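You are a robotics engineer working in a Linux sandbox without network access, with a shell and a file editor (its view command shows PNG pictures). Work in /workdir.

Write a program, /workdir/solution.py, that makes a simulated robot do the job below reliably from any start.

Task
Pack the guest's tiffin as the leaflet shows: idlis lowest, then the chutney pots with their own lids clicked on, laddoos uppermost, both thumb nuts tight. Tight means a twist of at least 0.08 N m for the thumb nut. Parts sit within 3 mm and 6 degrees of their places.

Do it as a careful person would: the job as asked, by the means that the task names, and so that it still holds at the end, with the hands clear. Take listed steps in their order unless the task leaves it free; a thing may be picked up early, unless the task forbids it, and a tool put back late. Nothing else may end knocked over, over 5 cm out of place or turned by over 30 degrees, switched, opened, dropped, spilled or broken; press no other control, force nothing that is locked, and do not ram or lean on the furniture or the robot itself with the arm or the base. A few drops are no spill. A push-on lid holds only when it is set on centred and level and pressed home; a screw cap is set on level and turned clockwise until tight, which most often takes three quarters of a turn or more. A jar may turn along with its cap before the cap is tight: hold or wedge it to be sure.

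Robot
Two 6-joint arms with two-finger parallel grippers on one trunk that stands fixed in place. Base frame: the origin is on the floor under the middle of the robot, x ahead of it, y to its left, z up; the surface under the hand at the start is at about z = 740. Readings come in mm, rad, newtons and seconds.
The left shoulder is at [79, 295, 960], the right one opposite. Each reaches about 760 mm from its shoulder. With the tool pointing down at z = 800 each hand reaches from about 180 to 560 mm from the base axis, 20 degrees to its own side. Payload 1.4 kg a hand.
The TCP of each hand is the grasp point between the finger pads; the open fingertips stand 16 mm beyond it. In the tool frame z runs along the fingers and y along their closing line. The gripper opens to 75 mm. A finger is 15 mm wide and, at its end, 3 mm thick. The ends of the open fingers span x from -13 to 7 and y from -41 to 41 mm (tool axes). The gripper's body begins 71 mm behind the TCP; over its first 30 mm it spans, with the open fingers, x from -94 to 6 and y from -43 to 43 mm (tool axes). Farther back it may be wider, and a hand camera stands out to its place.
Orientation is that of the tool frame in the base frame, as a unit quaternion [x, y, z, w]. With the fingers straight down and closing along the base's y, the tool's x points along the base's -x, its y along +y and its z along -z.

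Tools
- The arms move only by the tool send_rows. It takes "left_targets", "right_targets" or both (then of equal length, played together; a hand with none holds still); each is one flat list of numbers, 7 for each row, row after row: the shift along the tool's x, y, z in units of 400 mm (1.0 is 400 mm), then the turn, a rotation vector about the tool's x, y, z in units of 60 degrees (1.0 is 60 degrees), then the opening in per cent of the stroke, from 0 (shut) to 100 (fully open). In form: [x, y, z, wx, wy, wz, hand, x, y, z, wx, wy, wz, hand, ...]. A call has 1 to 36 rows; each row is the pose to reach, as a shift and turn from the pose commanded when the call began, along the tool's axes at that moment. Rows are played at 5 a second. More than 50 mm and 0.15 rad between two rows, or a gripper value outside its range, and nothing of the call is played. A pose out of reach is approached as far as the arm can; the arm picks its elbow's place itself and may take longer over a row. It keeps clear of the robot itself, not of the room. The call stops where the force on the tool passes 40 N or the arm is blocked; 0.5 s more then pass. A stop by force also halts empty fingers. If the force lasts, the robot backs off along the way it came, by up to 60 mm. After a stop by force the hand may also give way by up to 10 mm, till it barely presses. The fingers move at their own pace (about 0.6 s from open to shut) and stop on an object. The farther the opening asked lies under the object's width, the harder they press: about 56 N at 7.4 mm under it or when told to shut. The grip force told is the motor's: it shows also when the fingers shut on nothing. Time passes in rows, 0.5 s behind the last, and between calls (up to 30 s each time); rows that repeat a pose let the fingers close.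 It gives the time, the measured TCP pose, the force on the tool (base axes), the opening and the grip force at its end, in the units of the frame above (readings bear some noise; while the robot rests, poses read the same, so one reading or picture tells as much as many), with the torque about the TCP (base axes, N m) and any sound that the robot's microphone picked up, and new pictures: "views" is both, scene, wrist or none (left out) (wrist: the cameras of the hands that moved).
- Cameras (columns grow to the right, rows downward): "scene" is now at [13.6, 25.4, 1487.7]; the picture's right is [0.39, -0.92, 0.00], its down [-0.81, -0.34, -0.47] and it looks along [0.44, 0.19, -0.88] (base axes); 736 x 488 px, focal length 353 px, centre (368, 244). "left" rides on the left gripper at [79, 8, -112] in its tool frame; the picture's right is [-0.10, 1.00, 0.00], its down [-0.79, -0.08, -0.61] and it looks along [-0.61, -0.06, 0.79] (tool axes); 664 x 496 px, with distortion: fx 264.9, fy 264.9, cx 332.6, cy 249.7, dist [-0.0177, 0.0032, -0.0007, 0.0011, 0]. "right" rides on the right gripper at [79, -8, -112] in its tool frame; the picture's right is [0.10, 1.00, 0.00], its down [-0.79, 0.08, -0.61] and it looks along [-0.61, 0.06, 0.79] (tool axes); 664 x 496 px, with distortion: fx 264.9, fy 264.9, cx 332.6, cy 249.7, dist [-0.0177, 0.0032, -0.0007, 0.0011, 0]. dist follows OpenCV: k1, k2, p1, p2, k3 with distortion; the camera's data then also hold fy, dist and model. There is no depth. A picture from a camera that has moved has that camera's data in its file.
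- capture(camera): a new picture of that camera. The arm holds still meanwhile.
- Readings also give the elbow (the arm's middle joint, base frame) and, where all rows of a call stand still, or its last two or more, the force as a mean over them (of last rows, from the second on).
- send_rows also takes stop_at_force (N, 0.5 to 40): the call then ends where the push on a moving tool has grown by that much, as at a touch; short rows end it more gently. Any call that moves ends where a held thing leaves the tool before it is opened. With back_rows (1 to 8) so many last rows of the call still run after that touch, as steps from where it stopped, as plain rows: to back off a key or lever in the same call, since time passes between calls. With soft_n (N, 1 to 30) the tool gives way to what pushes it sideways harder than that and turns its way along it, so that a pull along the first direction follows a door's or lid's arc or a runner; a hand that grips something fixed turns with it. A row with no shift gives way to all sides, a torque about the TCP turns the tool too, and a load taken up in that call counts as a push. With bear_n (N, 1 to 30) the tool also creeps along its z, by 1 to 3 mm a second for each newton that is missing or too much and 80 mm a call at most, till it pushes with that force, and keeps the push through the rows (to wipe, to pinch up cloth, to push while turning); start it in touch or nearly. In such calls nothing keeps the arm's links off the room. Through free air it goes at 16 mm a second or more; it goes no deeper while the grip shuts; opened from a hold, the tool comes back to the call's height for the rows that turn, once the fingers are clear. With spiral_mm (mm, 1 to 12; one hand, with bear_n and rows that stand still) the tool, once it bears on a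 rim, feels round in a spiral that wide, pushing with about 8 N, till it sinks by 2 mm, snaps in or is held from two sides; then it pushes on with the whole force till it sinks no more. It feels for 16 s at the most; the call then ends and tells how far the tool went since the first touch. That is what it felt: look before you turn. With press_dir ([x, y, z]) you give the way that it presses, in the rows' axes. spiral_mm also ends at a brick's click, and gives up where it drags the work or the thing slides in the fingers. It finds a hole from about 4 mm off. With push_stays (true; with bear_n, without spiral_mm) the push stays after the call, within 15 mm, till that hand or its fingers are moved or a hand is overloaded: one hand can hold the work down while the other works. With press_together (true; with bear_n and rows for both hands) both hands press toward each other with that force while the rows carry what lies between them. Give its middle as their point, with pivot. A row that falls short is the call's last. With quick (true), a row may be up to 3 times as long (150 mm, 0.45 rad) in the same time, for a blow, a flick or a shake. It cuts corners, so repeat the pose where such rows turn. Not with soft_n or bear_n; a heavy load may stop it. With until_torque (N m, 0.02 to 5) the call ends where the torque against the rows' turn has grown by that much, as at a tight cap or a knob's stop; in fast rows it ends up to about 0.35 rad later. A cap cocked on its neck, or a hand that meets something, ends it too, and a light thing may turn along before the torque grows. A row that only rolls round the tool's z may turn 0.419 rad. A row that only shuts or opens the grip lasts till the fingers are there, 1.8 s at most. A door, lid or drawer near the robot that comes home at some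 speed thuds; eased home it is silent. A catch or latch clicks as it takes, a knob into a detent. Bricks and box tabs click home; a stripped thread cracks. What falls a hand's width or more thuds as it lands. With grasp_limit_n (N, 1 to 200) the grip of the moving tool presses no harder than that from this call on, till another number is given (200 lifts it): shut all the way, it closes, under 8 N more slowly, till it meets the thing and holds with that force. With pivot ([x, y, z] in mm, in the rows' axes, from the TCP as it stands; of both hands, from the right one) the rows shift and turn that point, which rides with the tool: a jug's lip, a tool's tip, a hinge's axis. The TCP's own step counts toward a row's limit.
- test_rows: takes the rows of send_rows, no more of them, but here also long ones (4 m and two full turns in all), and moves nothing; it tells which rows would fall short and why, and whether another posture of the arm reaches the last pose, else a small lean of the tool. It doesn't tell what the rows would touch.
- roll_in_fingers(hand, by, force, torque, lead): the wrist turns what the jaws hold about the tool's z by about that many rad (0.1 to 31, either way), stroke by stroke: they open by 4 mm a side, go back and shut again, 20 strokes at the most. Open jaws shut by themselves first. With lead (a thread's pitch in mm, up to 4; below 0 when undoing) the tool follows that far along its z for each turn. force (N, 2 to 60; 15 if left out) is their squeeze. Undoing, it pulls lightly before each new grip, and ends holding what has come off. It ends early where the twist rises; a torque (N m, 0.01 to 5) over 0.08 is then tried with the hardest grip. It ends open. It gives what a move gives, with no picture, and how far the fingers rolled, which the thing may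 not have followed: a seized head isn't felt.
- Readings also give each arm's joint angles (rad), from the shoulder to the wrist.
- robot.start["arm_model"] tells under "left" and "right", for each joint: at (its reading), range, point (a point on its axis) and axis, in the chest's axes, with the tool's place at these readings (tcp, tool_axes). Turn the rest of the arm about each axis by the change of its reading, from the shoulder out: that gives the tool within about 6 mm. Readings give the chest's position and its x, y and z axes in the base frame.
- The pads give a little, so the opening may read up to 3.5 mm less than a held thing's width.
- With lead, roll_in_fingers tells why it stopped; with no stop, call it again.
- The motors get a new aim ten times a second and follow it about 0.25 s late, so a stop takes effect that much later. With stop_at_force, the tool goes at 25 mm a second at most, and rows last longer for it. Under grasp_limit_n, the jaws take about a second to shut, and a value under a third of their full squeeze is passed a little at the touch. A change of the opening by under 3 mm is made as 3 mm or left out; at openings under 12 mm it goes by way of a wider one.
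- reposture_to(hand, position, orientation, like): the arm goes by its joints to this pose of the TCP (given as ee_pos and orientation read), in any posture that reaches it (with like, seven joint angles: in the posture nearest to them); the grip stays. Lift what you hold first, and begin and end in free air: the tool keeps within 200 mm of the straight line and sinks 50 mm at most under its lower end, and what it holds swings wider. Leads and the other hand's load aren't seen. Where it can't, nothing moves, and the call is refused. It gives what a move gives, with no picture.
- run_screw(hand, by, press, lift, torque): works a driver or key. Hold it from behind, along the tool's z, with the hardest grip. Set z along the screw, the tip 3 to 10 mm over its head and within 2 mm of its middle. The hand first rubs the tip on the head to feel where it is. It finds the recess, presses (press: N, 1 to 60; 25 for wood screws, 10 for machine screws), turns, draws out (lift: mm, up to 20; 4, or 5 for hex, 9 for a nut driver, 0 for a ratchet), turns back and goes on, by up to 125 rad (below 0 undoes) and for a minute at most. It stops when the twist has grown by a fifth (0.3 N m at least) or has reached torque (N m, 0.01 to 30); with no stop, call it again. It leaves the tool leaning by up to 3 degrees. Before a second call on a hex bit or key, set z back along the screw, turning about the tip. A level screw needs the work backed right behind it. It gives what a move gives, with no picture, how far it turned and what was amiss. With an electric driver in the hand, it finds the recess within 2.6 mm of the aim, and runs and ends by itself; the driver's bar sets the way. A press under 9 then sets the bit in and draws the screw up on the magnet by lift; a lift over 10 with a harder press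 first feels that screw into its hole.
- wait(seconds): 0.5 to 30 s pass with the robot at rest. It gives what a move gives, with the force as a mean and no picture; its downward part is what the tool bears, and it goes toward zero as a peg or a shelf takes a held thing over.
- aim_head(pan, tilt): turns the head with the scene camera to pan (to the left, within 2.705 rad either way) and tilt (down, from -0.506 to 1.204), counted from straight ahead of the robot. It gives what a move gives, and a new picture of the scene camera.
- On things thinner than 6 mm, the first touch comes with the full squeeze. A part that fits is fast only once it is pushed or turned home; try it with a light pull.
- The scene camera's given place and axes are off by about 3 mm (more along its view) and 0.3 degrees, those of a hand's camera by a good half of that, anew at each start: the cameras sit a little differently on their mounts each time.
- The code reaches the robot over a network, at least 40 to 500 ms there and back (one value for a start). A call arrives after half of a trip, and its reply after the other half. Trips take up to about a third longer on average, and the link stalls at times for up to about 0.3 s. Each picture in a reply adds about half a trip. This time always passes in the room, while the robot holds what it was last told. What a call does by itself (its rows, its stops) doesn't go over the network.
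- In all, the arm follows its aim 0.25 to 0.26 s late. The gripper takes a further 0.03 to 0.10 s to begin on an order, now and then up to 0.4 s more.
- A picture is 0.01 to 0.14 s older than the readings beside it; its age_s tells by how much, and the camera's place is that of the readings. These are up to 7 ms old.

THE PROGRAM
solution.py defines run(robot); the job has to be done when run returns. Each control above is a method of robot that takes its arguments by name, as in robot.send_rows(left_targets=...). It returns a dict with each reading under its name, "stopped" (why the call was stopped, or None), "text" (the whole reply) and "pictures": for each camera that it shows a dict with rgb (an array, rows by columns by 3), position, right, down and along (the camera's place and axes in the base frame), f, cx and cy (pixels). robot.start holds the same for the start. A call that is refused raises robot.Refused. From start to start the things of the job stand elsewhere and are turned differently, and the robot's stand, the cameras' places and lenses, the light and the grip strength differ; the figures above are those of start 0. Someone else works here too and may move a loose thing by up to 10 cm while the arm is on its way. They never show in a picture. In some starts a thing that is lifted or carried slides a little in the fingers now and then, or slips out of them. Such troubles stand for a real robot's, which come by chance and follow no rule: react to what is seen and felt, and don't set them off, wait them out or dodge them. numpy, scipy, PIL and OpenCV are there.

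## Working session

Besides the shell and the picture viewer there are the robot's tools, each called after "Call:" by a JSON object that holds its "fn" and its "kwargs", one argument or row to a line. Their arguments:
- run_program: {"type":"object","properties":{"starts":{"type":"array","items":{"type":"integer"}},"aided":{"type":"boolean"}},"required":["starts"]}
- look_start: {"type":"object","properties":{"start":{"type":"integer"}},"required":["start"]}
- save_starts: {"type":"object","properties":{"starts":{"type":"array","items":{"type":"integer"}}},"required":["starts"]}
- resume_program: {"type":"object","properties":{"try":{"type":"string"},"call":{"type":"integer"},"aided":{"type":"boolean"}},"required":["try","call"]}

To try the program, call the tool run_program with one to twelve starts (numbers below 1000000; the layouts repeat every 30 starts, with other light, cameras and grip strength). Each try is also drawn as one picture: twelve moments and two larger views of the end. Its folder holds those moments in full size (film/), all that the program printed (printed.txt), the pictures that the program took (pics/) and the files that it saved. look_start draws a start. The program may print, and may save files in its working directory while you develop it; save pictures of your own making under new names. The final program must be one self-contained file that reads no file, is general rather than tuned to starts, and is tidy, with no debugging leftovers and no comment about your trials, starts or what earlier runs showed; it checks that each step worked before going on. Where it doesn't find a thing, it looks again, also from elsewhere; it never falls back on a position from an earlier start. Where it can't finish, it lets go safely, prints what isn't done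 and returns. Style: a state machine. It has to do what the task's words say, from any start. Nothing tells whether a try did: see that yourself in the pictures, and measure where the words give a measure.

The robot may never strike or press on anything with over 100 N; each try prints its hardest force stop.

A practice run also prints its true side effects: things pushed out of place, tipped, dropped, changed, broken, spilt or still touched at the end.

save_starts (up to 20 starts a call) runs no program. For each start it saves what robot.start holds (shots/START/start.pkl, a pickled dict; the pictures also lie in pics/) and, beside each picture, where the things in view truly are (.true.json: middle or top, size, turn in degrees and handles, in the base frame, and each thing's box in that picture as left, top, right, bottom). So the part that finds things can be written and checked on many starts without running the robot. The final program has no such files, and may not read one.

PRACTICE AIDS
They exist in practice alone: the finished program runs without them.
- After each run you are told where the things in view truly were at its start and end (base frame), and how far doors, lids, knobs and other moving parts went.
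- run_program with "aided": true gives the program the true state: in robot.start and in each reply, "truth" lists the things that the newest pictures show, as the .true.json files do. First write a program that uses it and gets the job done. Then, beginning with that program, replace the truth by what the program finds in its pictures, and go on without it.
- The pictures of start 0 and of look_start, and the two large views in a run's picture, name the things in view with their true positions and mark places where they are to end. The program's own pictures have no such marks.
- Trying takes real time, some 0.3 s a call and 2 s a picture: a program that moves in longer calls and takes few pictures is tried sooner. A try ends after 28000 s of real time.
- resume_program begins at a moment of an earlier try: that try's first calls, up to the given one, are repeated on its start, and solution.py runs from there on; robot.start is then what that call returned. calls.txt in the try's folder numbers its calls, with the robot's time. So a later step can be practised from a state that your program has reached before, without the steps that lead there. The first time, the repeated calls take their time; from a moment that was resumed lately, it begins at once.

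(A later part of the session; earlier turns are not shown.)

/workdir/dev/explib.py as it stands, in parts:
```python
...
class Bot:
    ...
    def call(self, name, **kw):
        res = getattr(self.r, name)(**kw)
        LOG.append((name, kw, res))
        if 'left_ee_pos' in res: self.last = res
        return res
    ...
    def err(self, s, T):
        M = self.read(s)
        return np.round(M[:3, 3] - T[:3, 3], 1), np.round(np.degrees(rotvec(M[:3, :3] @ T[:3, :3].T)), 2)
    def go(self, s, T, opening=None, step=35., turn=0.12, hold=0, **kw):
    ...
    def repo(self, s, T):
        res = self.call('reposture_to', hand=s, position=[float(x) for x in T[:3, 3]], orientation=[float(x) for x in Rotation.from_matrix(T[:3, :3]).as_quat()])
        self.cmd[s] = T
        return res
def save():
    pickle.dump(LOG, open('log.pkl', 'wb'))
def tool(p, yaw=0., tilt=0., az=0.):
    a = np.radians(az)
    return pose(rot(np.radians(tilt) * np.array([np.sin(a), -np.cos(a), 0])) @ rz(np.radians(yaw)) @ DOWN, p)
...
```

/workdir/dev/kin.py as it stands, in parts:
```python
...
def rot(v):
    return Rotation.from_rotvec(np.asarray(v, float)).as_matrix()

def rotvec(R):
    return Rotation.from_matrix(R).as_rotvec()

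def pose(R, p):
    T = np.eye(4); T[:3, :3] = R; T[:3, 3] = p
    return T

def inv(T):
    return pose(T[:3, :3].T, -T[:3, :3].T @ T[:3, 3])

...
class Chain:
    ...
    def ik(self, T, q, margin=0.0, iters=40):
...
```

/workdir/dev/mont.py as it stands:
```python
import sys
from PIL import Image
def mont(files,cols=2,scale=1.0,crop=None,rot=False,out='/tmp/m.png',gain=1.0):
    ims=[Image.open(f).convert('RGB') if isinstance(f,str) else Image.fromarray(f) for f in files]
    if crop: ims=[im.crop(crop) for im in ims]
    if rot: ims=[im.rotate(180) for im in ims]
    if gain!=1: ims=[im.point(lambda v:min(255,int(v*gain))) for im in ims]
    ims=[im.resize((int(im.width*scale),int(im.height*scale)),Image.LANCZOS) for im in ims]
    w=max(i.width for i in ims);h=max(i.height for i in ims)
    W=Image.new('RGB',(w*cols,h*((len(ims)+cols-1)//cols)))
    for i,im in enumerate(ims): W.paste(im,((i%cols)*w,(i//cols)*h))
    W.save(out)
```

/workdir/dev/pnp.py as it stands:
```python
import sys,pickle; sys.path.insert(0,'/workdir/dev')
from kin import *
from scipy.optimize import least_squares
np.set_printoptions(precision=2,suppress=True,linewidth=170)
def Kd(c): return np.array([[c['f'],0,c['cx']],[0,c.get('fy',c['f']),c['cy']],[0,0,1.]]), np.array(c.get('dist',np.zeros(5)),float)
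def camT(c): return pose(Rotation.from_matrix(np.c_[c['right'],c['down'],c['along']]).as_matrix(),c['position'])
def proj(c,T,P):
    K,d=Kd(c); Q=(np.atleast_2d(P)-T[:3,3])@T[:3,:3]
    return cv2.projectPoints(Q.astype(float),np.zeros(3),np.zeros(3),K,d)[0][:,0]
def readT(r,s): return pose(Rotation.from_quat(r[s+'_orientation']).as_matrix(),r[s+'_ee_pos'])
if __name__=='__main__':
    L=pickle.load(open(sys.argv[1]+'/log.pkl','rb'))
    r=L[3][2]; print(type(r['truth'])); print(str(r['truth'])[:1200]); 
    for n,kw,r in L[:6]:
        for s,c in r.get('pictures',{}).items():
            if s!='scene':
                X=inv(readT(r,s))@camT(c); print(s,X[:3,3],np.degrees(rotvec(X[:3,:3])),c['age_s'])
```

Call:
{"fn": "run_program", "kwargs": {
  "starts": [0]
}}

```text
start 0: the program ran to its end; ended at 64 s after 53 calls; force stops 0; side effects: none; picture: runs/007_start0/film.png
truly, at the start (base frame, mm): tiffin frame middle [457.0, 213.0, 823.0], turned -178.0 degrees; tiffin tin middle [296.0, 358.0, 763.0], turned -86.0 degrees; tiffin tin middle [390.0, 548.0, 763.0], turned 75.0 degrees; tiffin tin middle [445.0, 365.0, 763.0], turned -90.0 degrees; tiffin lid middle [611.0, 510.0, 752.0], turned 160.0 degrees; tiffin handle middle [317.0, 153.0, 761.0], turned -98.0 degrees; small idli middle [516.0, -49.0, 754.0], turned -89.0 degrees; small idli middle [518.0, -129.0, 754.0], turned -89.0 degrees; small idli middle [520.0, -209.0, 754.0], turned -89.0 degrees; laddoo middle [440.0, -33.0, 759.0], turned -89.0 degrees; laddoo middle [441.0, -98.0, 759.0], turned -89.0 degrees; laddoo middle [443.0, -163.0, 759.0], turned -89.0 degrees; laddoo middle [445.0, -228.0, 759.0], turned -89.0 degrees; green chutney pot middle [292.0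, -209.0, 754.0], turned 111.0 degrees; red chutney pot middle [284.0, -137.0, 754.0], turned -10.0 degrees; thumb nut middle [356.0, -89.0, 746.0], turned 149.0 degrees
truly, at the end (base frame, mm): tiffin frame middle [457.0, 213.0, 823.0], turned -178.0 degrees; tiffin tin middle [296.0, 358.0, 763.0], turned -86.0 degrees; tiffin tin middle [390.0, 548.0, 763.0], turned 75.0 degrees; tiffin lid middle [611.0, 510.0, 752.0], turned 160.0 degrees; tiffin handle middle [317.0, 153.0, 761.0], turned -98.0 degrees; small idli middle [516.0, -49.0, 754.0], turned -89.0 degrees; small idli middle [518.0, -129.0, 754.0], turned -89.0 degrees; small idli middle [520.0, -209.0, 754.0], turned -89.0 degrees; laddoo middle [440.0, -33.0, 759.0], turned -89.0 degrees; laddoo middle [441.0, -98.0, 759.0], turned -89.0 degrees; laddoo middle [443.0, -163.0, 759.0], turned -89.0 degrees; laddoo middle [445.0, -228.0, 759.0], turned -89.0 degrees; green chutney pot middle [292.0, -209.0, 754.0], turned 111.0 degrees; red chutney pot middle [284.0, -137.0, 754.0], turned -10.0 degrees; thumb nut middle [356.0, -89.0, 746.0], turned 149.0 degrees; thumb nut middle [525.0, 66.0, 746.0], turned -23.0 degrees
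[-0.4,  0.1, -0.9]), array([ 0.  ,  0.34, -0.11]))
    (array([-0.8,  0.3, -0.8]), array([-0.11,  0.46, -0.11])) [ 0.4 -0.1  0.9] 14.6
    (array([-0.1,  0.4,  0.7]), array([ 0.11, -0.57,  0.11])) [ 1.2 -0.4  1.7] 15.5
    (array([ 0. , -0.6,  0.8]), array([ 0.  , -0.46,  0.  ])) [ 1.3 -0.8  1. ] 16.4
    (array([1.4, 0.3, 0.8]), array([ 0.  , -0.23,  0.11])) [ 1.3 -0.2  0.2] 17.4
    (array([0.4, 0.2, 0. ]), array([0.23, 0.23, 0.  ])) [-0.1 -0.5 -0.6] 18.3
target [400, -150, 870] (array([ 0.5, -1.4,  0.6]), array([0.23, 0.  , 0.11]))
    (array([ 0.4,  1. , -0.4]), array([ 0.  , -0.11,  0.23])) [-0.5  1.4 -0.6] 20.5
    (array([-0.3,  0.1,  0.2]), array([-0.11,  0.11, -0.11])) [-0.9  0.4 -0.2] 21.5
    (array([0.6, 0.5, 0. ]), array([ 0.  ,  0.  , -0.11])) [-0.6  0.3 -0.4] 22.4
    (array([0.3, 0.3, 0.1]), array([ 0.  ,  0.  , -0.11])) [-1.2 -0.2 -0.4] 23.3
    (array([-1.1, -0.4, -1.3]), array([-0.11,  0.23, -0.11])) [-1.5 -0.5 -0.5] 24.2
target [400, -150, 860] (array([0.8, 0.6, 3.8]), array([ 0.  , -0.23, -0.11]))
    (array([-0.8, -0.3, -1.2]), array([ 0.  ,  0.  , -0.11])) [-0.8 -0.6 -3.8] 26.0
    (array([-1.1,  0.4, -1.5]), array([-0.11,  0.23,  0.23])) [ 0.  -0.3 -2.6] 26.9
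    (array([ 0.9, -0.4, -0.7]), array([ 0.  , -0.11,  0.  ])) [ 1.1 -0.7 -1.1] 27.8
    (array([ 1.3, -0.5, -0.2]), array([ 0.  , -0.23,  0.  ])) [ 0.2 -0.3 -0.4] 28.7
    (array([ 0.4,  0.6, -0.2]), array([ 0.  , -0.11,  0.11])) [-1.1  0.2 -0.2] 29.6
target [400, -150, 850] (array([1.1, 0.6, 2.9]), array([ 0.11, -0.34,  0.11]))
    (array([-2.3, -0.2, -1.2]), array([-0.11,  0.23,  0.11])) [-1.1 -0.6 -2.9] 31.4
    (array([ 1.1, -0.3, -1.4]), array([0., 0., 0.])) [ 1.2 -0.4 -1.7] 32.3
    (array([ 1.1,  0. , -1. ]), array([ 0.  , -0.11,  0.  ])) [ 0.1 -0.1 -0.3] 33.3
    (array([-0.1,  0.8, -0.7]), array([-0.11,  0.11,  0.11])) [-1.  -0.1  0.7] 34.2
    (array([-0.7, -0.8, -1.2]), array([-0.11,  0.23, -0.23])) [-0.9 -0.9  1.4] 35.1
right None (array([-1.3,  1.2, -2. ]), array([0.11, 0.34, 0.03])) 36.8 False
290
no ik [ 699.95888687  -57.80970903 1096.71551989]
290
no ik [ 699.95888687   42.19029097 1096.71551989]
290
no ik [ 663.95888687   97.19029097 1048.71551989]
250
right None (array([ 0.9,  0. , 10. ]), array([ 0.91, -0.99,  0.15])) 40.6 False
right None (array([2.9, 1.9, 3.2]), array([ 0.59, -0.39, -0.27])) 43.6 False
right None (array([0.1, 0.9, 0.6]), array([-0.32, -0.28, -0.17])) 45.8 False
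left None (array([-1.2, -2.3, -0.3]), array([-0.06,  0.33, -0.15])) 47.9 False
```

```bash
cd /workdir; head -14 runs/007_start0/printed.txt; ls runs/007_start0/pics/*.png | tr '\n' ' '; python3 -c "
import sys,glob; sys.path.insert(0,'dev')
from mont import *
d=sorted(glob.glob('runs/007_start0/pics/*scene.png'))[2:]
mont(d[:4],cols=2,crop=(150,40,600,340),gain=2,scale=1.5)
"
```

```text
target [350, -200, 850] (array([-3.3, -0.5,  0.7]), array([-0.11,  0.23, -0.11]))
    (array([ 1.1, -0.7,  0.1]), array([ 0.11,  0.  , -0.34])) [ 3.3  0.5 -0.7] 3.4
    (array([ 0.8,  0.6, -0.2]), array([0.  , 0.11, 0.  ])) [ 2.2  1.2 -0.8] 4.3
    (array([ 0.4,  0.6, -0.7]), array([ 0.11, -0.11,  0.11])) [ 1.4  0.6 -0.6] 5.3
    (array([-0.3, -0.9, -0.7]), array([-0.11,  0.11,  0.11])) [1.  0.  0.1] 6.3
    (array([ 1.5,  0.4, -0.1]), array([ 0.23, -0.34,  0.  ])) [1.3 0.9 0.8] 7.3
target [352, -198, 850] (array([-0.3, -1.2, -0.2]), array([ 0.11, -0.23,  0.11]))
    (array([ 0.1, -0.2,  0.3]), array([0.  , 0.11, 0.  ])) [0.3 1.2 0.2] 9.1
    (array([0.2, 0.2, 0.2]), array([0.  , 0.  , 0.11])) [ 0.2  1.4 -0.1] 10.0
    (array([0.3, 0.2, 0.2]), array([0.  , 0.  , 0.11])) [-0.   1.2 -0.3] 10.9
    (array([0.5, 0.4, 0.5]), array([ 0.11, -0.11, -0.23])) [-0.3  1.  -0.5] 11.8
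    (array([-0.1,  0.5,  0.1]), array([ 0.  ,  0.23, -0.34])) [-0.8  0.6 -1. ] 12.8
target [350, -200, 848] (array([-0.4,  0.1, -0.9]), array([ 0.  ,  0.34, -0.11]))
    (array([-0.8,  0.3, -0.8]), array([-0.11,  0.46, -0.11])) [ 0.4 -0.1  0.9] 14.6
runs/007_start0/pics/000_left.png runs/007_start0/pics/000_right.png runs/007_start0/pics/000_scene.png runs/007_start0/pics/045_right.png runs/007_start0/pics/051_scene.png runs/007_start0/pics/053_left.png runs/007_start0/pics/053_scene.png runs/007_start0/pics/055_left.png runs/007_start0/pics/055_scene.png runs/007_start0/pics/057_left.png runs/007_start0/pics/057_scene.png runs/007_start0/pics/059_left.png runs/007_start0/pics/059_scene.png runs/007_start0/pics/061_left.png runs/007_start0/pics/061_scene.png 
```

View /tmp/m.png

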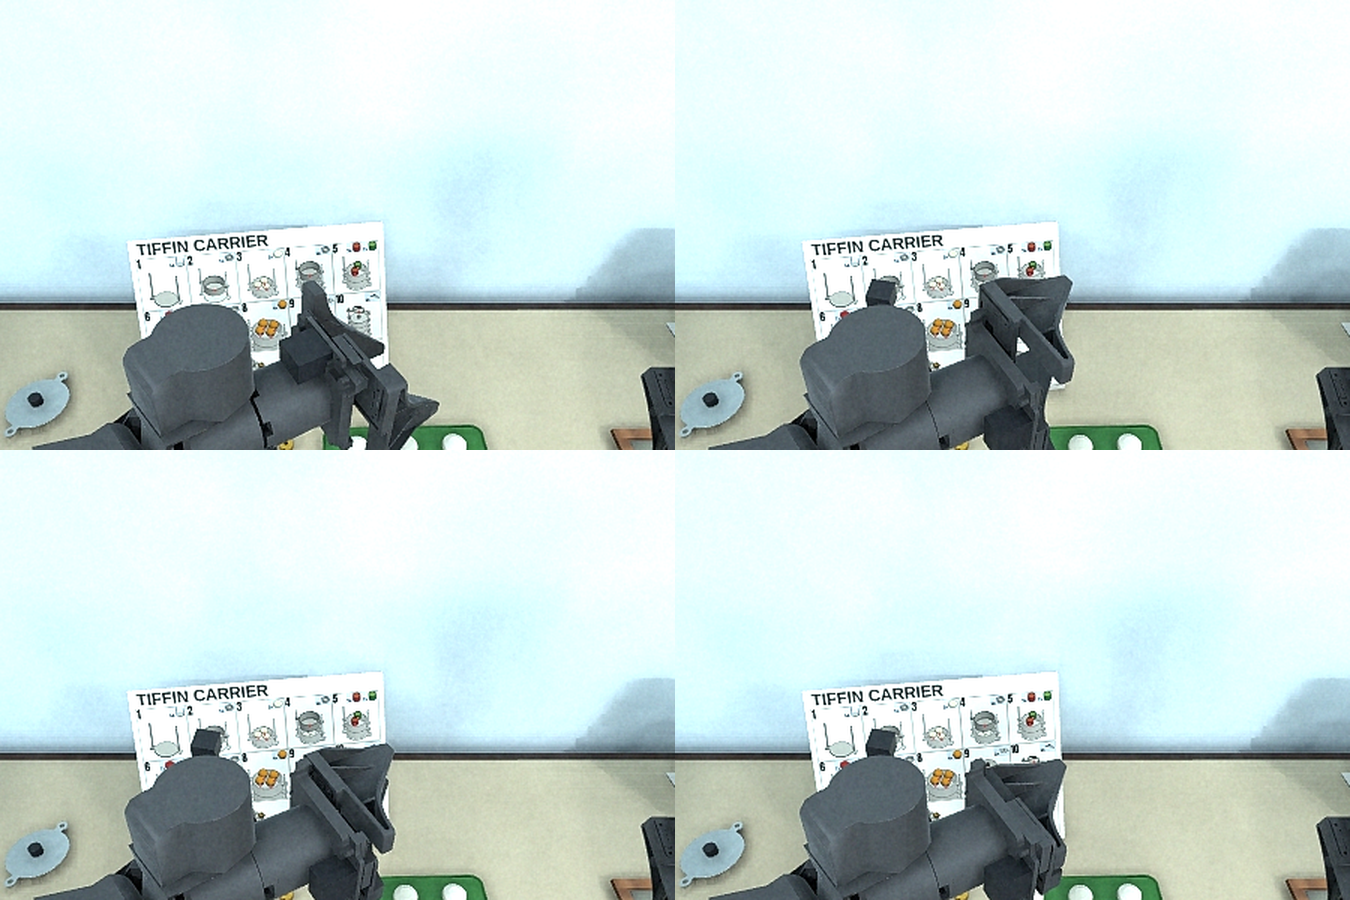

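```bash
cd /workdir; cat > dev/e5.py <<'E'
def run(robot):
    b = Bot(robot)
    def mv(side, T, views='wrist', **kw):
        q, ok = b.chain[side].ik(T, b.q(side), margin=0.02)
        if not ok:
            print('no ik', T[:3,3]); return None
        res = b.go(side, T, views=views, **kw)
        return res
    try:
        b.repo('right', tool([330,-250,900]))
        for P in ([350,-200,850],[400,-150,870],[400,-150,860],[380,-200,860]):
            T = tool(P)
            b.go('right', T)
            print('target', P, *b.err('right', T))
            for k in range(2):
                b.call('wait', seconds=0.5); print('  wait', *b.err('right', T))
            for k in range(3):
                b.go('right', T, hold=1); print('  same', *b.err('right', T))
        b.repo('right', tool([330,-400,980],0,10))
        mv('left', tool([380,250,1050],0,45), views='none')
        b.call('aim_head', pan=0.0, tilt=0.85)
        cam = np.array(b.last['pictures']['scene']['position'])
        P = np.array([250,0,1240.])
        v = (P-cam)/np.linalg.norm(P-cam)
        z = np.array([0,-1.,0]); z -= v*(z@v); z /= np.linalg.norm(z)
        for x, ops in [(-v,[100,55,0]),(np.cross(v,z),[100,0]),(-np.cross(v,z),[100]),(v,[100])]:
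            R = np.c_[x, np.cross(z,x), z]
            T = pose(R, P + z*50 + x*22)
            try:
                b.repo('left', T)
            except robot.Refused as e:
                print('refused', e); continue
            for op in ops:
                b.go('left', T, opening=op, hold=2, views='both')
    finally:
        save()
E
cat dev/kin.py dev/explib.py dev/e5.py > solution.py
```

```text
(no output)
```

Call:
{"fn": "run_program", "kwargs": {
  "starts": [0],
  "aided": true
}}

```text
start 0: the program ran to its end; ended at 42 s after 35 calls; force stops 0; side effects: none; picture: runs/008_start0/film.png
truly, at the start (base frame, mm): tiffin frame middle [457.0, 213.0, 823.0], turned -178.0 degrees; tiffin tin middle [296.0, 358.0, 763.0], turned -86.0 degrees; tiffin tin middle [390.0, 548.0, 763.0], turned 75.0 degrees; tiffin tin middle [445.0, 365.0, 763.0], turned -90.0 degrees; tiffin lid middle [611.0, 510.0, 752.0], turned 160.0 degrees; tiffin handle middle [317.0, 153.0, 761.0], turned -98.0 degrees; small idli middle [516.0, -49.0, 754.0], turned -89.0 degrees; small idli middle [518.0, -129.0, 754.0], turned -89.0 degrees; small idli middle [520.0, -209.0, 754.0], turned -89.0 degrees; laddoo middle [440.0, -33.0, 759.0], turned -89.0 degrees; laddoo middle [441.0, -98.0, 759.0], turned -89.0 degrees; laddoo middle [443.0, -163.0, 759.0], turned -89.0 degrees; laddoo middle [445.0, -228.0, 759.0], turned -89.0 degrees; green chutney pot middle [292.0, -209.0, 754.0], turned 111.0 degrees; red chutney pot middle [284.0, -137.0, 754.0], turned -10.0 degrees; thumb nut middle [356.0, -89.0, 746.0], turned 149.0 degrees
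truly, at the end (base frame, mm): tiffin frame middle [457.0, 213.0, 823.0], turned -178.0 degrees; tiffin tin middle [296.0, 358.0, 763.0], turned -86.0 degrees; tiffin tin middle [445.0, 365.0, 763.0], turned -90.0 degrees; tiffin handle middle [317.0, 153.0, 761.0], turned -98.0 degrees; small idli middle [516.0, -49.0, 754.0], turned -89.0 degrees; small idli middle [518.0, -129.0, 754.0], turned -89.0 degrees; small idli middle [520.0, -209.0, 754.0], turned -89.0 degrees; laddoo middle [440.0, -33.0, 759.0], turned -89.0 degrees; laddoo middle [441.0, -98.0, 759.0], turned -89.0 degrees; laddoo middle [443.0, -163.0, 759.0], turned -89.0 degrees; laddoo middle [445.0, -228.0, 759.0], turned -89.0 degrees; green chutney pot middle [292.0, -209.0, 754.0], turned 111.0 degrees; red chutney pot middle [284.0, -137.0, 754.0], turned -10.0 degrees; thumb nut middle [356.0, -89.0, 746.0], turned 149.0 degrees; thumb nut middle [525.0, 66.0, 746.0], turned -23.0 degrees; green pot lid middle [452.0, 91.0, 745.0], turned -33.0 degrees
target [350, -200, 850] [-3.7 -0.8  0.3] [ 0.11  0.23 -0.11]
  wait [-3.9 -1.   0.5] [0.11 0.34 0.  ]
  wait [-3.8 -1.   0.5] [0.11 0.34 0.  ]
  same [-3.8 -1.   0.5] [0.11 0.34 0.  ]
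  same [-3.8 -0.9  0.5] [0.11 0.34 0.  ]
  same [-3.7 -0.9  0.5] [0.11 0.34 0.  ]
target [400, -150, 870] [-0.8 -0.8  1.5] [ 0.34 -0.23  0.11]
  wait [ 0.4 -0.6  1.8] [ 0.34 -0.34  0.11]
  wait [ 0.4 -0.6  1.8] [ 0.34 -0.34  0.11]
  same [ 0.5 -0.6  1.8] [ 0.34 -0.34  0.11]
  same [ 0.5 -0.6  1.8] [ 0.34 -0.46  0.11]
  same [ 0.5 -0.6  1.8] [ 0.34 -0.46  0.11]
target [400, -150, 860] [ 0.7 -0.7  3.8] [ 0.34 -0.23  0.  ]
  wait [ 0.3 -0.6  3.8] [ 0.34 -0.23  0.11]
  wait [ 0.2 -0.7  3.8] [ 0.34 -0.23  0.11]
  same [ 0.2 -0.7  3.7] [ 0.34 -0.23  0.11]
  same [ 0.2 -0.7  3.7] [ 0.34 -0.23  0.11]
  same [ 0.5 -0.7  3.6] [ 0.34 -0.11  0.11]
target [380, -200, 860] [-1.5  1.3 -0.9] [ 0.11  0.34 -0.23]
  wait [-3.   1.2 -1.5] [ 0.    0.57 -0.23]
  wait [-3.   1.2 -1.4] [ 0.    0.57 -0.23]
  same [-3.   1.2 -1.4] [ 0.    0.57 -0.23]
  same [-3.   1.2 -1.4] [ 0.    0.57 -0.23]
  same [-2.9  1.1 -1.4] [ 0.    0.57 -0.23]
refused it found no way there; nothing moved
refused it found no way there; nothing moved
```

```bash
cd /workdir; cat > /tmp/t.py <<'E'
import sys; sys.path.insert(0,'/workdir/dev')
from pnp import *
from mont import *
L=pickle.load(open('runs/008_start0/log.pkl','rb'))
ims=[]
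for n,kw,r in L:
    if n=='send_rows' and 'scene' in r.get('pictures',{}):
        c=r['pictures']['scene']; M=readT(r,'left'); C=camT(c)
        v=M[:3,:3].T@(M[:3,3]-C[:3,3]); v/=np.linalg.norm(v); print(v,r['left_width'])
        S=2.2
        zz,ww=np.meshgrid(np.arange(-190,30,1/S),np.arange(-125,125,1/S))
        if abs(v[0])>0.7: P=np.stack([np.full_like(zz,-10),ww,zz],-1)
        else: P=np.stack([ww,np.full_like(zz,-np.sign(v[1])*r['left_width']/2),zz],-1)
        uv=proj(c,C,P.reshape(-1,3)@M[:3,:3].T+M[:3,3]).reshape(zz.shape+(2,)).astype(np.float32)
        im=cv2.remap(c['rgb'],uv[...,0],uv[...,1],cv2.INTER_CUBIC)
        im=(255*np.clip(im/160.,0,1)**0.8).astype(np.uint8)
        for z in range(-180,30,20):
            for w in range(-120,121,20): cv2.circle(im,(int((z+190)*S),int((w+125)*S)),2 if (z==0 or w==0) else 1,(255,0,0),-1)
        ims.append(im)
mont(ims,cols=3)
E
python3 /tmp/t.py
```

```text
[0.07 0.99 0.14] 75.0
[0.07 0.99 0.14] 0.0
[0.99 0.   0.14] 75.0
```

View /tmp/m.png

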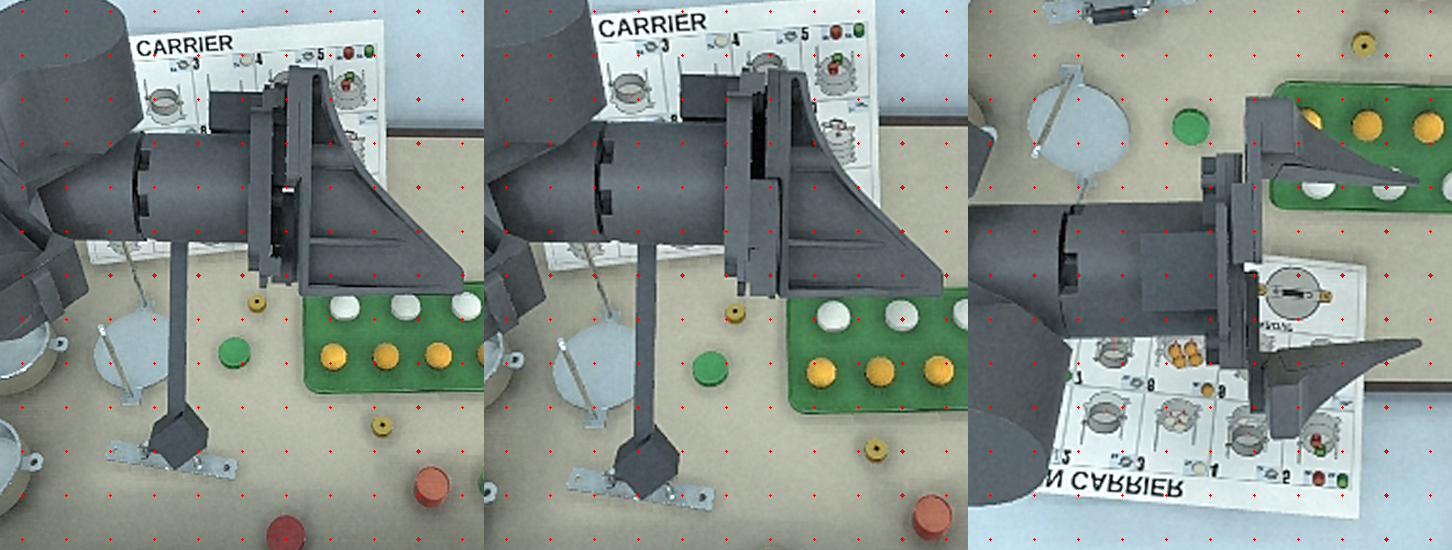

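```bash
cd /workdir
cat > dev/e6.py <<'E'
def run(robot):
    b = Bot(robot)
    def feas(side, T):
        return b.chain[side].ik(T, [0,0.4,1.4,1.0,1.57,0], margin=0.06, iters=60)[1]
    def mv(side, T, views='wrist', **kw):
        A = b.cmd[side]; D = inv(A) @ T; q0 = b.q(side); good = np.linalg.norm(rotvec(D[:3,:3])) < 2.8
        for f in np.linspace(0,1,12)[1:]:
            q0, ok = b.chain[side].ik(A @ pose(rot(rotvec(D[:3,:3])*f), D[:3,3]*f), q0, margin=0.03)
            good &= ok
        if not good:
            b.repo(side, T)
        return b.go(side, T, views=views, hold=2 if views != 'none' else 0, **kw)
    try:
        tr = robot.start['truth']
        for side, sg in (('left',1),('right',-1)):
            b.repo(side, tool([130, sg*560, 1000], sg*75, 10, sg*75))
        seen = {}
        for pan, tilt in [(0.55,0.95),(-0.15,1.0)]:
            r = b.call('aim_head', pan=pan, tilt=tilt)
            for t in r['truth']: seen[(t['name'], tuple(t['centre']))] = t
        fr = [t for t in seen.values() if 'frame' in t['name']][0]
        for side, sg in (('left',1),('right',-1)):
            if side == 'left':
                S = [(330,520,0,0,0),(470,500,15,25,20),(330,330,80,5,0),(380,260,0,10,0),(330,200,-85,0,0),(480,150,-10,30,-20),(330,60,-20,5,-40)]
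            else:
                S = [(330,-300,0,0,0),(470,-230,10,25,10),(330,-200,95,5,20),(330,-60,20,5,40),(460,-20,25,35,35),(380,-180,-70,5,20)]
            for x,y,yaw,tilt,az in S:
                r = mv(side, tool([x,y,975], yaw, tilt, az))
                for t in r['truth']: seen[(t['name'], tuple(t['centre']))] = t
            for t in list(seen.values()):
                c = np.array(t['centre'], float)
                if (c[1] > 40) != (side == 'left') and t is not fr: continue
                if t['name'] in ('laddoo','small idli') and c[1] > -150: continue
                if c[1] < -450: continue
                az = np.degrees(np.arctan2(c[1]-sg*300, c[0]-60))
                near = np.hypot(*(c[:2]-fr['centre'][:2])) < 200
                if near and t is not fr: continue
                z = t['foot_top_z'][1] + (55 if t is not fr else 50)
                for tilt in (0,15,30,45,55):
                    T = tool([c[0],c[1],z], az, tilt, az)
                    T[:3,3] -= T[:3,0]*(25 if 'tiffin' in t['name'] else 5)
                    U = T.copy(); U[2,3] = 965; U[:3,3] -= np.r_[T[:2,2],0]*60
                    if feas(side, T) and feas(side, U) and T[0,3] > 270: break
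                else: continue
                mv(side, U, views='none'); mv(side, T); mv(side, U, views='none')
            b.repo(side, tool([130, sg*560, 1000], sg*75, 10, sg*75))
    finally:
        save()
E
cat dev/kin.py dev/explib.py dev/e6.py > solution.py
```

```text
(no output)
```

Call:
{"fn": "run_program", "kwargs": {
  "starts": [0,2,7,14,21,28],
  "aided": true
}}

```text
start 0: the program ran to its end; ended at 102 s after 46 calls; force stops 0; side effects: none; picture: runs/009_start0/film.png
truly, at the start (base frame, mm): tiffin frame middle [457.0, 213.0, 823.0], turned -178.0 degrees; tiffin tin middle [296.0, 358.0, 763.0], turned -86.0 degrees; tiffin tin middle [390.0, 548.0, 763.0], turned 75.0 degrees; tiffin tin middle [445.0, 365.0, 763.0], turned -90.0 degrees; tiffin lid middle [611.0, 510.0, 752.0], turned 160.0 degrees; tiffin handle middle [317.0, 153.0, 761.0], turned -98.0 degrees; small idli middle [516.0, -49.0, 754.0], turned -89.0 degrees; small idli middle [518.0, -129.0, 754.0], turned -89.0 degrees; small idli middle [520.0, -209.0, 754.0], turned -89.0 degrees; laddoo middle [440.0, -33.0, 759.0], turned -89.0 degrees; laddoo middle [441.0, -98.0, 759.0], turned -89.0 degrees; laddoo middle [443.0, -163.0, 759.0], turned -89.0 degrees; laddoo middle [445.0, -228.0, 759.0], turned -89.0 degrees; green chutney pot middle [292.0, -209.0, 754.0], turned 111.0 degrees; red chutney pot middle [284.0, -137.0, 754.0], turned -10.0 degrees; thumb nut middle [356.0, -89.0, 746.0], turned 149.0 degrees
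truly, at the end (base frame, mm): tiffin frame middle [457.0, 213.0, 823.0], turned -178.0 degrees; tiffin tin middle [296.0, 358.0, 763.0], turned -86.0 degrees; tiffin tin middle [390.0, 548.0, 763.0], turned 75.0 degrees; tiffin tin middle [445.0, 365.0, 763.0], turned -90.0 degrees; tiffin lid middle [611.0, 510.0, 752.0], turned 160.0 degrees; tiffin handle middle [317.0, 153.0, 761.0], turned -98.0 degrees; small idli middle [516.0, -49.0, 754.0], turned -89.0 degrees; small idli middle [518.0, -129.0, 754.0], turned -89.0 degrees; small idli middle [520.0, -209.0, 754.0], turned -89.0 degrees; laddoo middle [440.0, -33.0, 759.0], turned -89.0 degrees; laddoo middle [441.0, -98.0, 759.0], turned -89.0 degrees; laddoo middle [443.0, -163.0, 759.0], turned -89.0 degrees; laddoo middle [445.0, -228.0, 759.0], turned -89.0 degrees; green chutney pot middle [292.0, -209.0, 754.0], turned 111.0 degrees; red chutney pot middle [284.0, -137.0, 754.0], turned -10.0 degrees; thumb nut middle [356.0, -89.0, 746.0], turned 149.0 degrees

start 2: the program ran to its end; ended at 83 s after 34 calls; force stops 0; side effects: none; picture: runs/009_start2/film.png
truly, at the start (base frame, mm): tiffin frame middle [467.0, 232.0, 823.0], turned 118.0 degrees; tiffin tin middle [248.0, 378.0, 763.0], turned 107.0 degrees; tiffin tin middle [271.0, 571.0, 763.0], turned 0.0 degrees; tiffin tin middle [395.0, 415.0, 763.0], turned -90.0 degrees; tiffin lid middle [543.0, 606.0, 752.0], turned -101.0 degrees; tiffin handle middle [254.0, 119.0, 761.0], turned 1.0 degrees; small idli middle [462.0, 25.0, 754.0], turned -90.0 degrees; small idli middle [462.0, -55.0, 754.0], turned -90.0 degrees; small idli middle [462.0, -135.0, 754.0], turned -90.0 degrees; laddoo middle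 [386.0, 43.0, 759.0], turned -90.0 degrees; laddoo middle [386.0, -22.0, 759.0], turned -90.0 degrees; laddoo middle [386.0, -87.0, 759.0], turned -90.0 degrees; laddoo middle [386.0, -152.0, 759.0], turned -90.0 degrees; green chutney pot middle [243.0, 181.0, 754.0], turned -143.0 degrees; red chutney pot middle [214.0, -203.0, 754.0], turned 78.0 degrees; thumb nut middle [212.0, 23.0, 746.0], turned -98.0 degrees
truly, at the end (base frame, mm): tiffin frame middle [467.0, 232.0, 823.0], turned 118.0 degrees; tiffin tin middle [248.0, 378.0, 763.0], turned 107.0 degrees; tiffin tin middle [271.0, 571.0, 763.0], turned 0.0 degrees; tiffin tin middle [395.0, 415.0, 763.0], turned -90.0 degrees; tiffin lid middle [543.0, 606.0, 752.0], turned -101.0 degrees; tiffin handle middle [254.0, 119.0, 761.0], turned 1.0 degrees; small idli middle [462.0, 25.0, 754.0], turned -90.0 degrees; small idli middle [462.0, -55.0, 754.0], turned -90.0 degrees; small idli middle [462.0, -135.0, 754.0], turned -90.0 degrees; laddoo middle [386.0, 43.0, 759.0], turned -90.0 degrees; laddoo middle [386.0, -22.0, 759.0], turned -90.0 degrees; laddoo middle [386.0, -87.0, 759.0], turned -90.0 degrees; laddoo middle [386.0, -152.0, 759.0], turned -90.0 degrees; green chutney pot middle [243.0, 181.0, 754.0], turned -143.0 degrees; red chutney pot middle [214.0, -203.0, 754.0], turned 78.0 degrees; thumb nut middle [212.0, 23.0, 746.0], turned -98.0 degrees

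start 7: the program ran to its end; ended at 97 s after 46 calls; force stops 0; side effects: none; picture: runs/009_start7/film.png
truly, at the start (base frame, mm): tiffin frame middle [468.0, 173.0, 823.0], turned 58.0 degrees; tiffin tin middle [384.0, 380.0, 763.0], turned -55.0 degrees; tiffin tin middle [563.0, 360.0, 763.0], turned -83.0 degrees; tiffin lid middle [627.0, 562.0, 752.0], turned -103.0 degrees; tiffin handle middle [322.0, 125.0, 761.0], turned 83.0 degrees; small idli middle [630.0, 5.0, 754.0], turned -91.0 degrees; small idli middle [628.0, -75.0, 754.0], turned -91.0 degrees; small idli middle [627.0, -155.0, 754.0], turned -91.0 degrees; laddoo middle [554.0, 25.0, 759.0], turned -91.0 degrees; laddoo middle [553.0, -40.0, 759.0], turned -91.0 degrees; laddoo middle [551.0, -105.0, 759.0], turned -91.0 degrees; laddoo middle [550.0, -170.0, 759.0], turned -91.0 degrees; green chutney pot middle [337.0, -149.0, 754.0], turned 2.0 degrees; red chutney pot middle [501.0, -270.0, 754.0], turned 146.0 degrees; thumb nut middle [435.0, -138.0, 746.0], turned -56.0 degrees; thumb nut middle [441.0, -58.0, 746.0], turned 153.0 degrees
truly, at the end (base frame, mm): tiffin frame middle [468.0, 173.0, 823.0], turned 58.0 degrees; tiffin tin middle [424.0, 459.0, 763.0], turned -54.0 degrees; tiffin tin middle [390.0, 647.0, 763.0], turned 105.0 degrees; tiffin tin middle [563.0, 360.0, 763.0], turned -83.0 degrees; tiffin lid middle [627.0, 562.0, 752.0], turned -103.0 degrees; tiffin handle middle [322.0, 125.0, 761.0], turned 83.0 degrees; small idli middle [630.0, 5.0, 754.0], turned -91.0 degrees; small idli middle [628.0, -75.0, 754.0], turned -91.0 degrees; small idli middle [627.0, -155.0, 754.0], turned -91.0 degrees; laddoo middle [554.0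, 25.0, 759.0], turned -91.0 degrees; laddoo middle [553.0, -40.0, 759.0], turned -91.0 degrees; laddoo middle [551.0, -105.0, 759.0], turned -91.0 degrees; laddoo middle [550.0, -170.0, 759.0], turned -91.0 degrees; green chutney pot middle [337.0, -149.0, 754.0], turned 2.0 degrees; red chutney pot middle [501.0, -270.0, 754.0], turned 146.0 degrees; thumb nut middle [435.0, -138.0, 746.0], turned -56.0 degrees

start 14: the program ran to its end; ended at 101 s after 46 calls; force stops 0; side effects: none; picture: runs/009_start14/film.png
truly, at the start (base frame, mm): tiffin frame middle [460.0, 140.0, 823.0], turned -92.0 degrees; tiffin tin middle [337.0, 353.0, 763.0], turned -94.0 degrees; tiffin tin middle [396.0, 566.0, 763.0], turned 108.0 degrees; tiffin tin middle [556.0, 326.0, 763.0], turned -65.0 degrees; tiffin lid middle [740.0, 406.0, 752.0], turned 138.0 degrees; tiffin handle middle [296.0, 142.0, 761.0], turned 113.0 degrees; small idli middle [565.0, -71.0, 754.0], turned -82.0 degrees; small idli middle [575.0, -150.0, 754.0], turned -82.0 degrees; small idli middle [586.0, -230.0, 754.0], turned -82.0 degrees; laddoo middle [487.0, -63.0, 759.0], turned -82.0 degrees; laddoo middle [496.0, -127.0, 759.0], turned -82.0 degrees; laddoo middle [504.0, -192.0, 759.0], turned -82.0 degrees; green chutney pot middle [582.0, 152.0, 754.0], turned -136.0 degrees; red chutney pot middle [446.0, -384.0, 754.0], turned -130.0 degrees; thumb nut middle [549.0, 64.0, 746.0], turned -46.0 degrees; thumb nut middle [295.0, -75.0, 746.0], turned -26.0 degrees
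truly, at the end (base frame, mm): tiffin frame middle [460.0, 140.0, 823.0], turned -92.0 degrees; tiffin tin middle [337.0, 353.0, 763.0], turned -94.0 degrees; tiffin tin middle [396.0, 566.0, 763.0], turned 108.0 degrees; tiffin tin middle [556.0, 326.0, 763.0], turned -65.0 degrees; tiffin lid middle [740.0, 406.0, 752.0], turned 138.0 degrees; tiffin handle middle [296.0, 142.0, 761.0], turned 113.0 degrees; small idli middle [565.0, -71.0, 754.0], turned -82.0 degrees; small idli middle [575.0, -150.0, 754.0], turned -82.0 degrees; small idli middle [586.0, -230.0, 754.0], turned -82.0 degrees; laddoo middle [487.0, -63.0, 759.0], turned -82.0 degrees; laddoo middle [496.0, -127.0, 759.0], turned -82.0 degrees; laddoo middle [504.0, -192.0, 759.0], turned -82.0 degrees; laddoo middle [513.0, -256.0, 759.0], turned -82.0 degrees; green chutney pot middle [582.0, 152.0, 754.0], turned -136.0 degrees; red chutney pot middle [446.0, -384.0, 754.0], turned -130.0 degrees; thumb nut middle [549.0, 64.0, 746.0], turned -46.0 degrees

start 21: the program ran to its end; ended at 114 s after 52 calls; force stops 0; side effects: none; picture: runs/009_start21/film.png
truly, at the start (base frame, mm): tiffin frame middle [491.0, 67.0, 823.0], turned -100.0 degrees; tiffin tin middle [286.0, 285.0, 763.0], turned -28.0 degrees; tiffin tin middle [313.0, 543.0, 763.0], turned 127.0 degrees; tiffin tin middle [541.0, 275.0, 763.0], turned -100.0 degrees; tiffin lid middle [516.0, 462.0, 752.0], turned -111.0 degrees; tiffin handle middle [326.0, 108.0, 761.0], turned -110.0 degrees; small idli middle [506.0, -134.0, 754.0], turned -87.0 degrees; small idli middle [510.0, -214.0, 754.0], turned -87.0 degrees; small idli middle [515.0, -294.0, 754.0], turned -87.0 degrees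; laddoo middle [429.0, -120.0, 759.0], turned -87.0 degrees; laddoo middle [433.0, -185.0, 759.0], turned -87.0 degrees; laddoo middle [436.0, -250.0, 759.0], turned -87.0 degrees; laddoo middle [440.0, -315.0, 759.0], turned -87.0 degrees; green chutney pot middle [367.0, -430.0, 754.0], turned 34.0 degrees; red chutney pot middle [317.0, -232.0, 754.0], turned 96.0 degrees; thumb nut middle [238.0, 108.0, 746.0], turned 131.0 degrees
truly, at the end (base frame, mm): tiffin frame middle [491.0, 67.0, 823.0], turned -100.0 degrees; tiffin tin middle [286.0, 285.0, 763.0], turned -28.0 degrees; tiffin tin middle [313.0, 543.0, 763.0], turned 127.0 degrees; tiffin tin middle [541.0, 275.0, 763.0], turned -100.0 degrees; tiffin lid middle [516.0, 462.0, 752.0], turned -111.0 degrees; tiffin handle middle [326.0, 108.0, 761.0], turned -110.0 degrees; small idli middle [506.0, -134.0, 754.0], turned -87.0 degrees; small idli middle [510.0, -214.0, 754.0], turned -87.0 degrees; small idli middle [515.0, -294.0, 754.0], turned -87.0 degrees; laddoo middle [429.0, -120.0, 759.0], turned -87.0 degrees; laddoo middle [433.0, -185.0, 759.0], turned -87.0 degrees; laddoo middle [436.0, -250.0, 759.0], turned -87.0 degrees; laddoo middle [440.0, -315.0, 759.0], turned -87.0 degrees; green chutney pot middle [367.0, -430.0, 754.0], turned 34.0 degrees; red chutney pot middle [317.0, -232.0, 754.0], turned 96.0 degrees; thumb nut middle [238.0, 108.0, 746.0], turned 131.0 degrees

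start 28: the program ran to its end; ended at 106 s after 52 calls; force stops 1, the hardest at 40 N; side effects: none; picture: runs/009_start28/film.png
truly, at the start (base frame, mm): tiffin frame middle [534.0, -5.0, 823.0], turned 169.0 degrees; tiffin tin middle [340.0, 215.0, 763.0], turned -90.0 degrees; tiffin tin middle [428.0, 468.0, 763.0], turned 130.0 degrees; tiffin tin middle [519.0, 210.0, 763.0], turned 34.0 degrees; tiffin lid middle [678.0, 411.0, 752.0], turned 35.0 degrees; tiffin handle middle [250.0, 184.0, 761.0], turned -85.0 degrees; small idli middle [555.0, -155.0, 754.0], turned -83.0 degrees; small idli middle [565.0, -234.0, 754.0], turned -83.0 degrees; small idli middle [575.0, -314.0, 754.0], turned -83.0 degrees; laddoo middle [478.0, -146.0, 759.0], turned -83.0 degrees; laddoo middle [485.0, -211.0, 759.0], turned -83.0 degrees; laddoo middle [493.0, -275.0, 759.0], turned -83.0 degrees; laddoo middle [501.0, -340.0, 759.0], turned -83.0 degrees; green chutney pot middle [359.0, -305.0, 754.0], turned 163.0 degrees; red chutney pot middle [385.0, -124.0, 754.0], turned 92.0 degrees; thumb nut middle [359.0, 1.0, 746.0], turned -104.0 degrees
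truly, at the end (base frame, mm): tiffin frame middle [534.0, -5.0, 823.0], turned 169.0 degrees; tiffin tin middle [340.0, 215.0, 763.0], turned -90.0 degrees; tiffin tin middle [428.0, 468.0, 763.0], turned 130.0 degrees; tiffin tin middle [519.0, 210.0, 763.0], turned 34.0 degrees; tiffin lid middle [678.0, 411.0, 752.0], turned 35.0 degrees; tiffin handle middle [250.0, 184.0, 761.0], turned -85.0 degrees; small idli middle [555.0, -155.0, 754.0], turned -83.0 degrees; small idli middle [565.0, -234.0, 754.0], turned -83.0 degrees; small idli middle [575.0, -314.0, 754.0], turned -83.0 degrees; laddoo middle [478.0, -146.0, 759.0], turned -83.0 degrees; laddoo middle [485.0, -211.0, 759.0], turned -83.0 degrees; laddoo middle [493.0, -275.0, 759.0], turned -83.0 degrees; laddoo middle [501.0, -340.0, 759.0], turned -83.0 degrees; green chutney pot middle [359.0, -305.0, 754.0], turned 163.0 degrees; red chutney pot middle [385.0, -124.0, 754.0], turned 92.0 degrees; thumb nut middle [359.0, 1.0, 746.0], turned -104.0 degrees
```

```bash
cd /workdir; cat > /tmp/t.py <<'E'
import sys; sys.path.insert(0,'/workdir/dev')
from pnp import *
from mont import *
L=pickle.load(open('runs/009_start28/log.pkl','rb'))
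for i,(n,kw,r) in enumerate(L):
    if r.get('stopped'): print(i,n,r['stopped'],r['left_ee_pos'],r['left_orientation'],r['left_ft_force'],r['right_ee_pos'],r['right_ft_force'],L[i-1][2]['left_ee_pos'],L[i-1][2]['right_ee_pos'])
L=pickle.load(open('runs/009_start0/log.pkl','rb'))
P=[(i,s,c) for i,(n,kw,r) in enumerate(L) for s,c in r.get('pictures',{}).items()]
print([(i,s) for i,s,c in P])
mont([P[k][2]['rgb'][30:260,150:520] for k in [12,15,16]]+[P[12][2]['rgb'][190:320,230:440]],cols=2,scale=2,gain=1.4)
E
python3 /tmp/t.py
```

```text
1 reposture_to stopped (left hand): the force on the tool passed its limit at 40 N (the readings are from after the stop); the commanded pose is now the measured one [172.5, 531.2, 1004.3] [-0.547, 0.835, 0.041, 0.052] [2.1, 0.6, 1.4] [244.4, -486.0, 962.0] [-0.1, -0.7, 0.4] [323.2, 81.9, 964.0] [244.2, -486.4, 962.0]
27 reposture_to stopped (left hand): the arm was blocked; the commanded pose is now the measured one [186.4, 535.1, 994.9] [-0.516, 0.853, 0.044, 0.058] [0.6, -0.4, -1.0] [128.8, -560.3, 998.6] [0.6, 2.2, -0.9] [254.5, 129.3, 970.7] [129.5, -560.7, 998.4]
[(0, 'scene'), (0, 'right'), (0, 'left'), (3, 'scene'), (4, 'scene'), (5, 'left'), (6, 'left'), (7, 'left'), (8, 'left'), (9, 'left'), (10, 'left'), (11, 'left'), (13, 'left'), (16, 'left'), (19, 'left'), (22, 'right'), (23, 'right'), (24, 'right'), (25, 'right'), (26, 'right'), (27, 'right'), (29, 'right'), (32, 'right'), (35, 'right'), (38, 'right'), (41, 'right'), (44, 'right')]
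```

View /tmp/m.png

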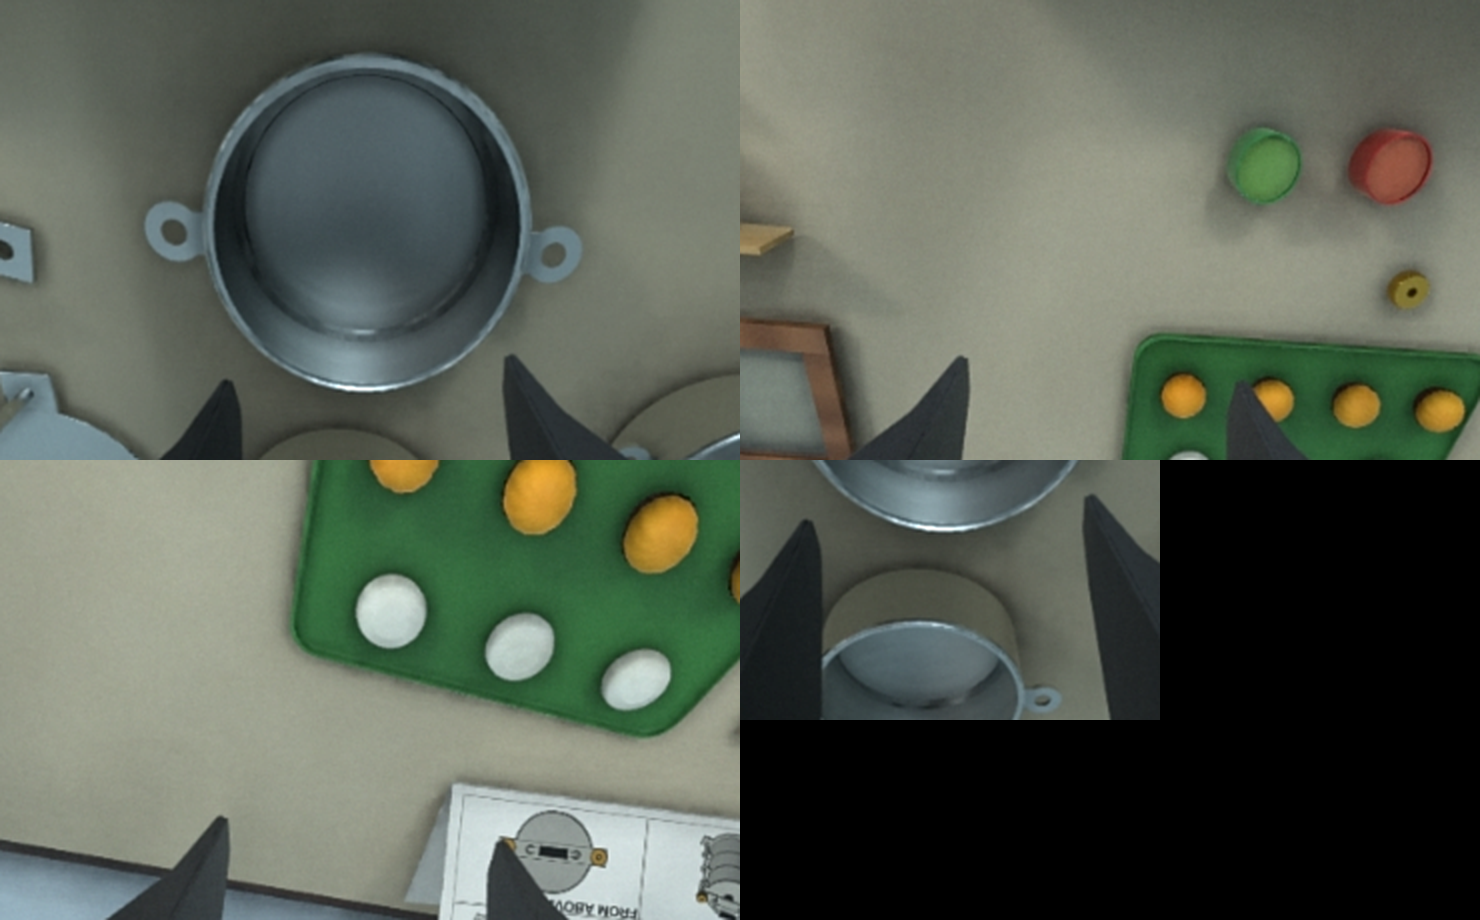

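```bash
cd /workdir; cat > /tmp/t.py <<'E'
import sys; sys.path.insert(0,'/workdir/dev')
from pnp import *
from mont import *
def ortho(c,z=740,S=0.4):
    xx,yy=np.meshgrid(np.arange(1000,100,-1/S),np.arange(1000,-800,-1/S),indexing='ij')
    P=np.stack([xx,yy,np.full_like(xx,z)],-1).reshape(-1,3)
    uv=proj(c,camT(c),P).reshape(xx.shape+(2,)).astype(np.float32)
    im=cv2.remap(c['rgb'],uv[...,0],uv[...,1],cv2.INTER_LINEAR)
    for x in range(200,1000,200):
        for y in range(-600,1000,200): cv2.circle(im,(int((1000-y)*S),int((1000-x)*S)),2 if y==0 else 1,(255,0,0),-1)
    return im
ims=[]
for s in [28,2,14]:
    L=pickle.load(open(f'runs/009_start{s}/log.pkl','rb'))
    ims+=[ortho(L[3][2]['pictures']['scene']),ortho(L[4][2]['pictures']['scene'])]
mont(ims,cols=2,gain=1.4)
E
python3 /tmp/t.py
```

```text
(no output)
```

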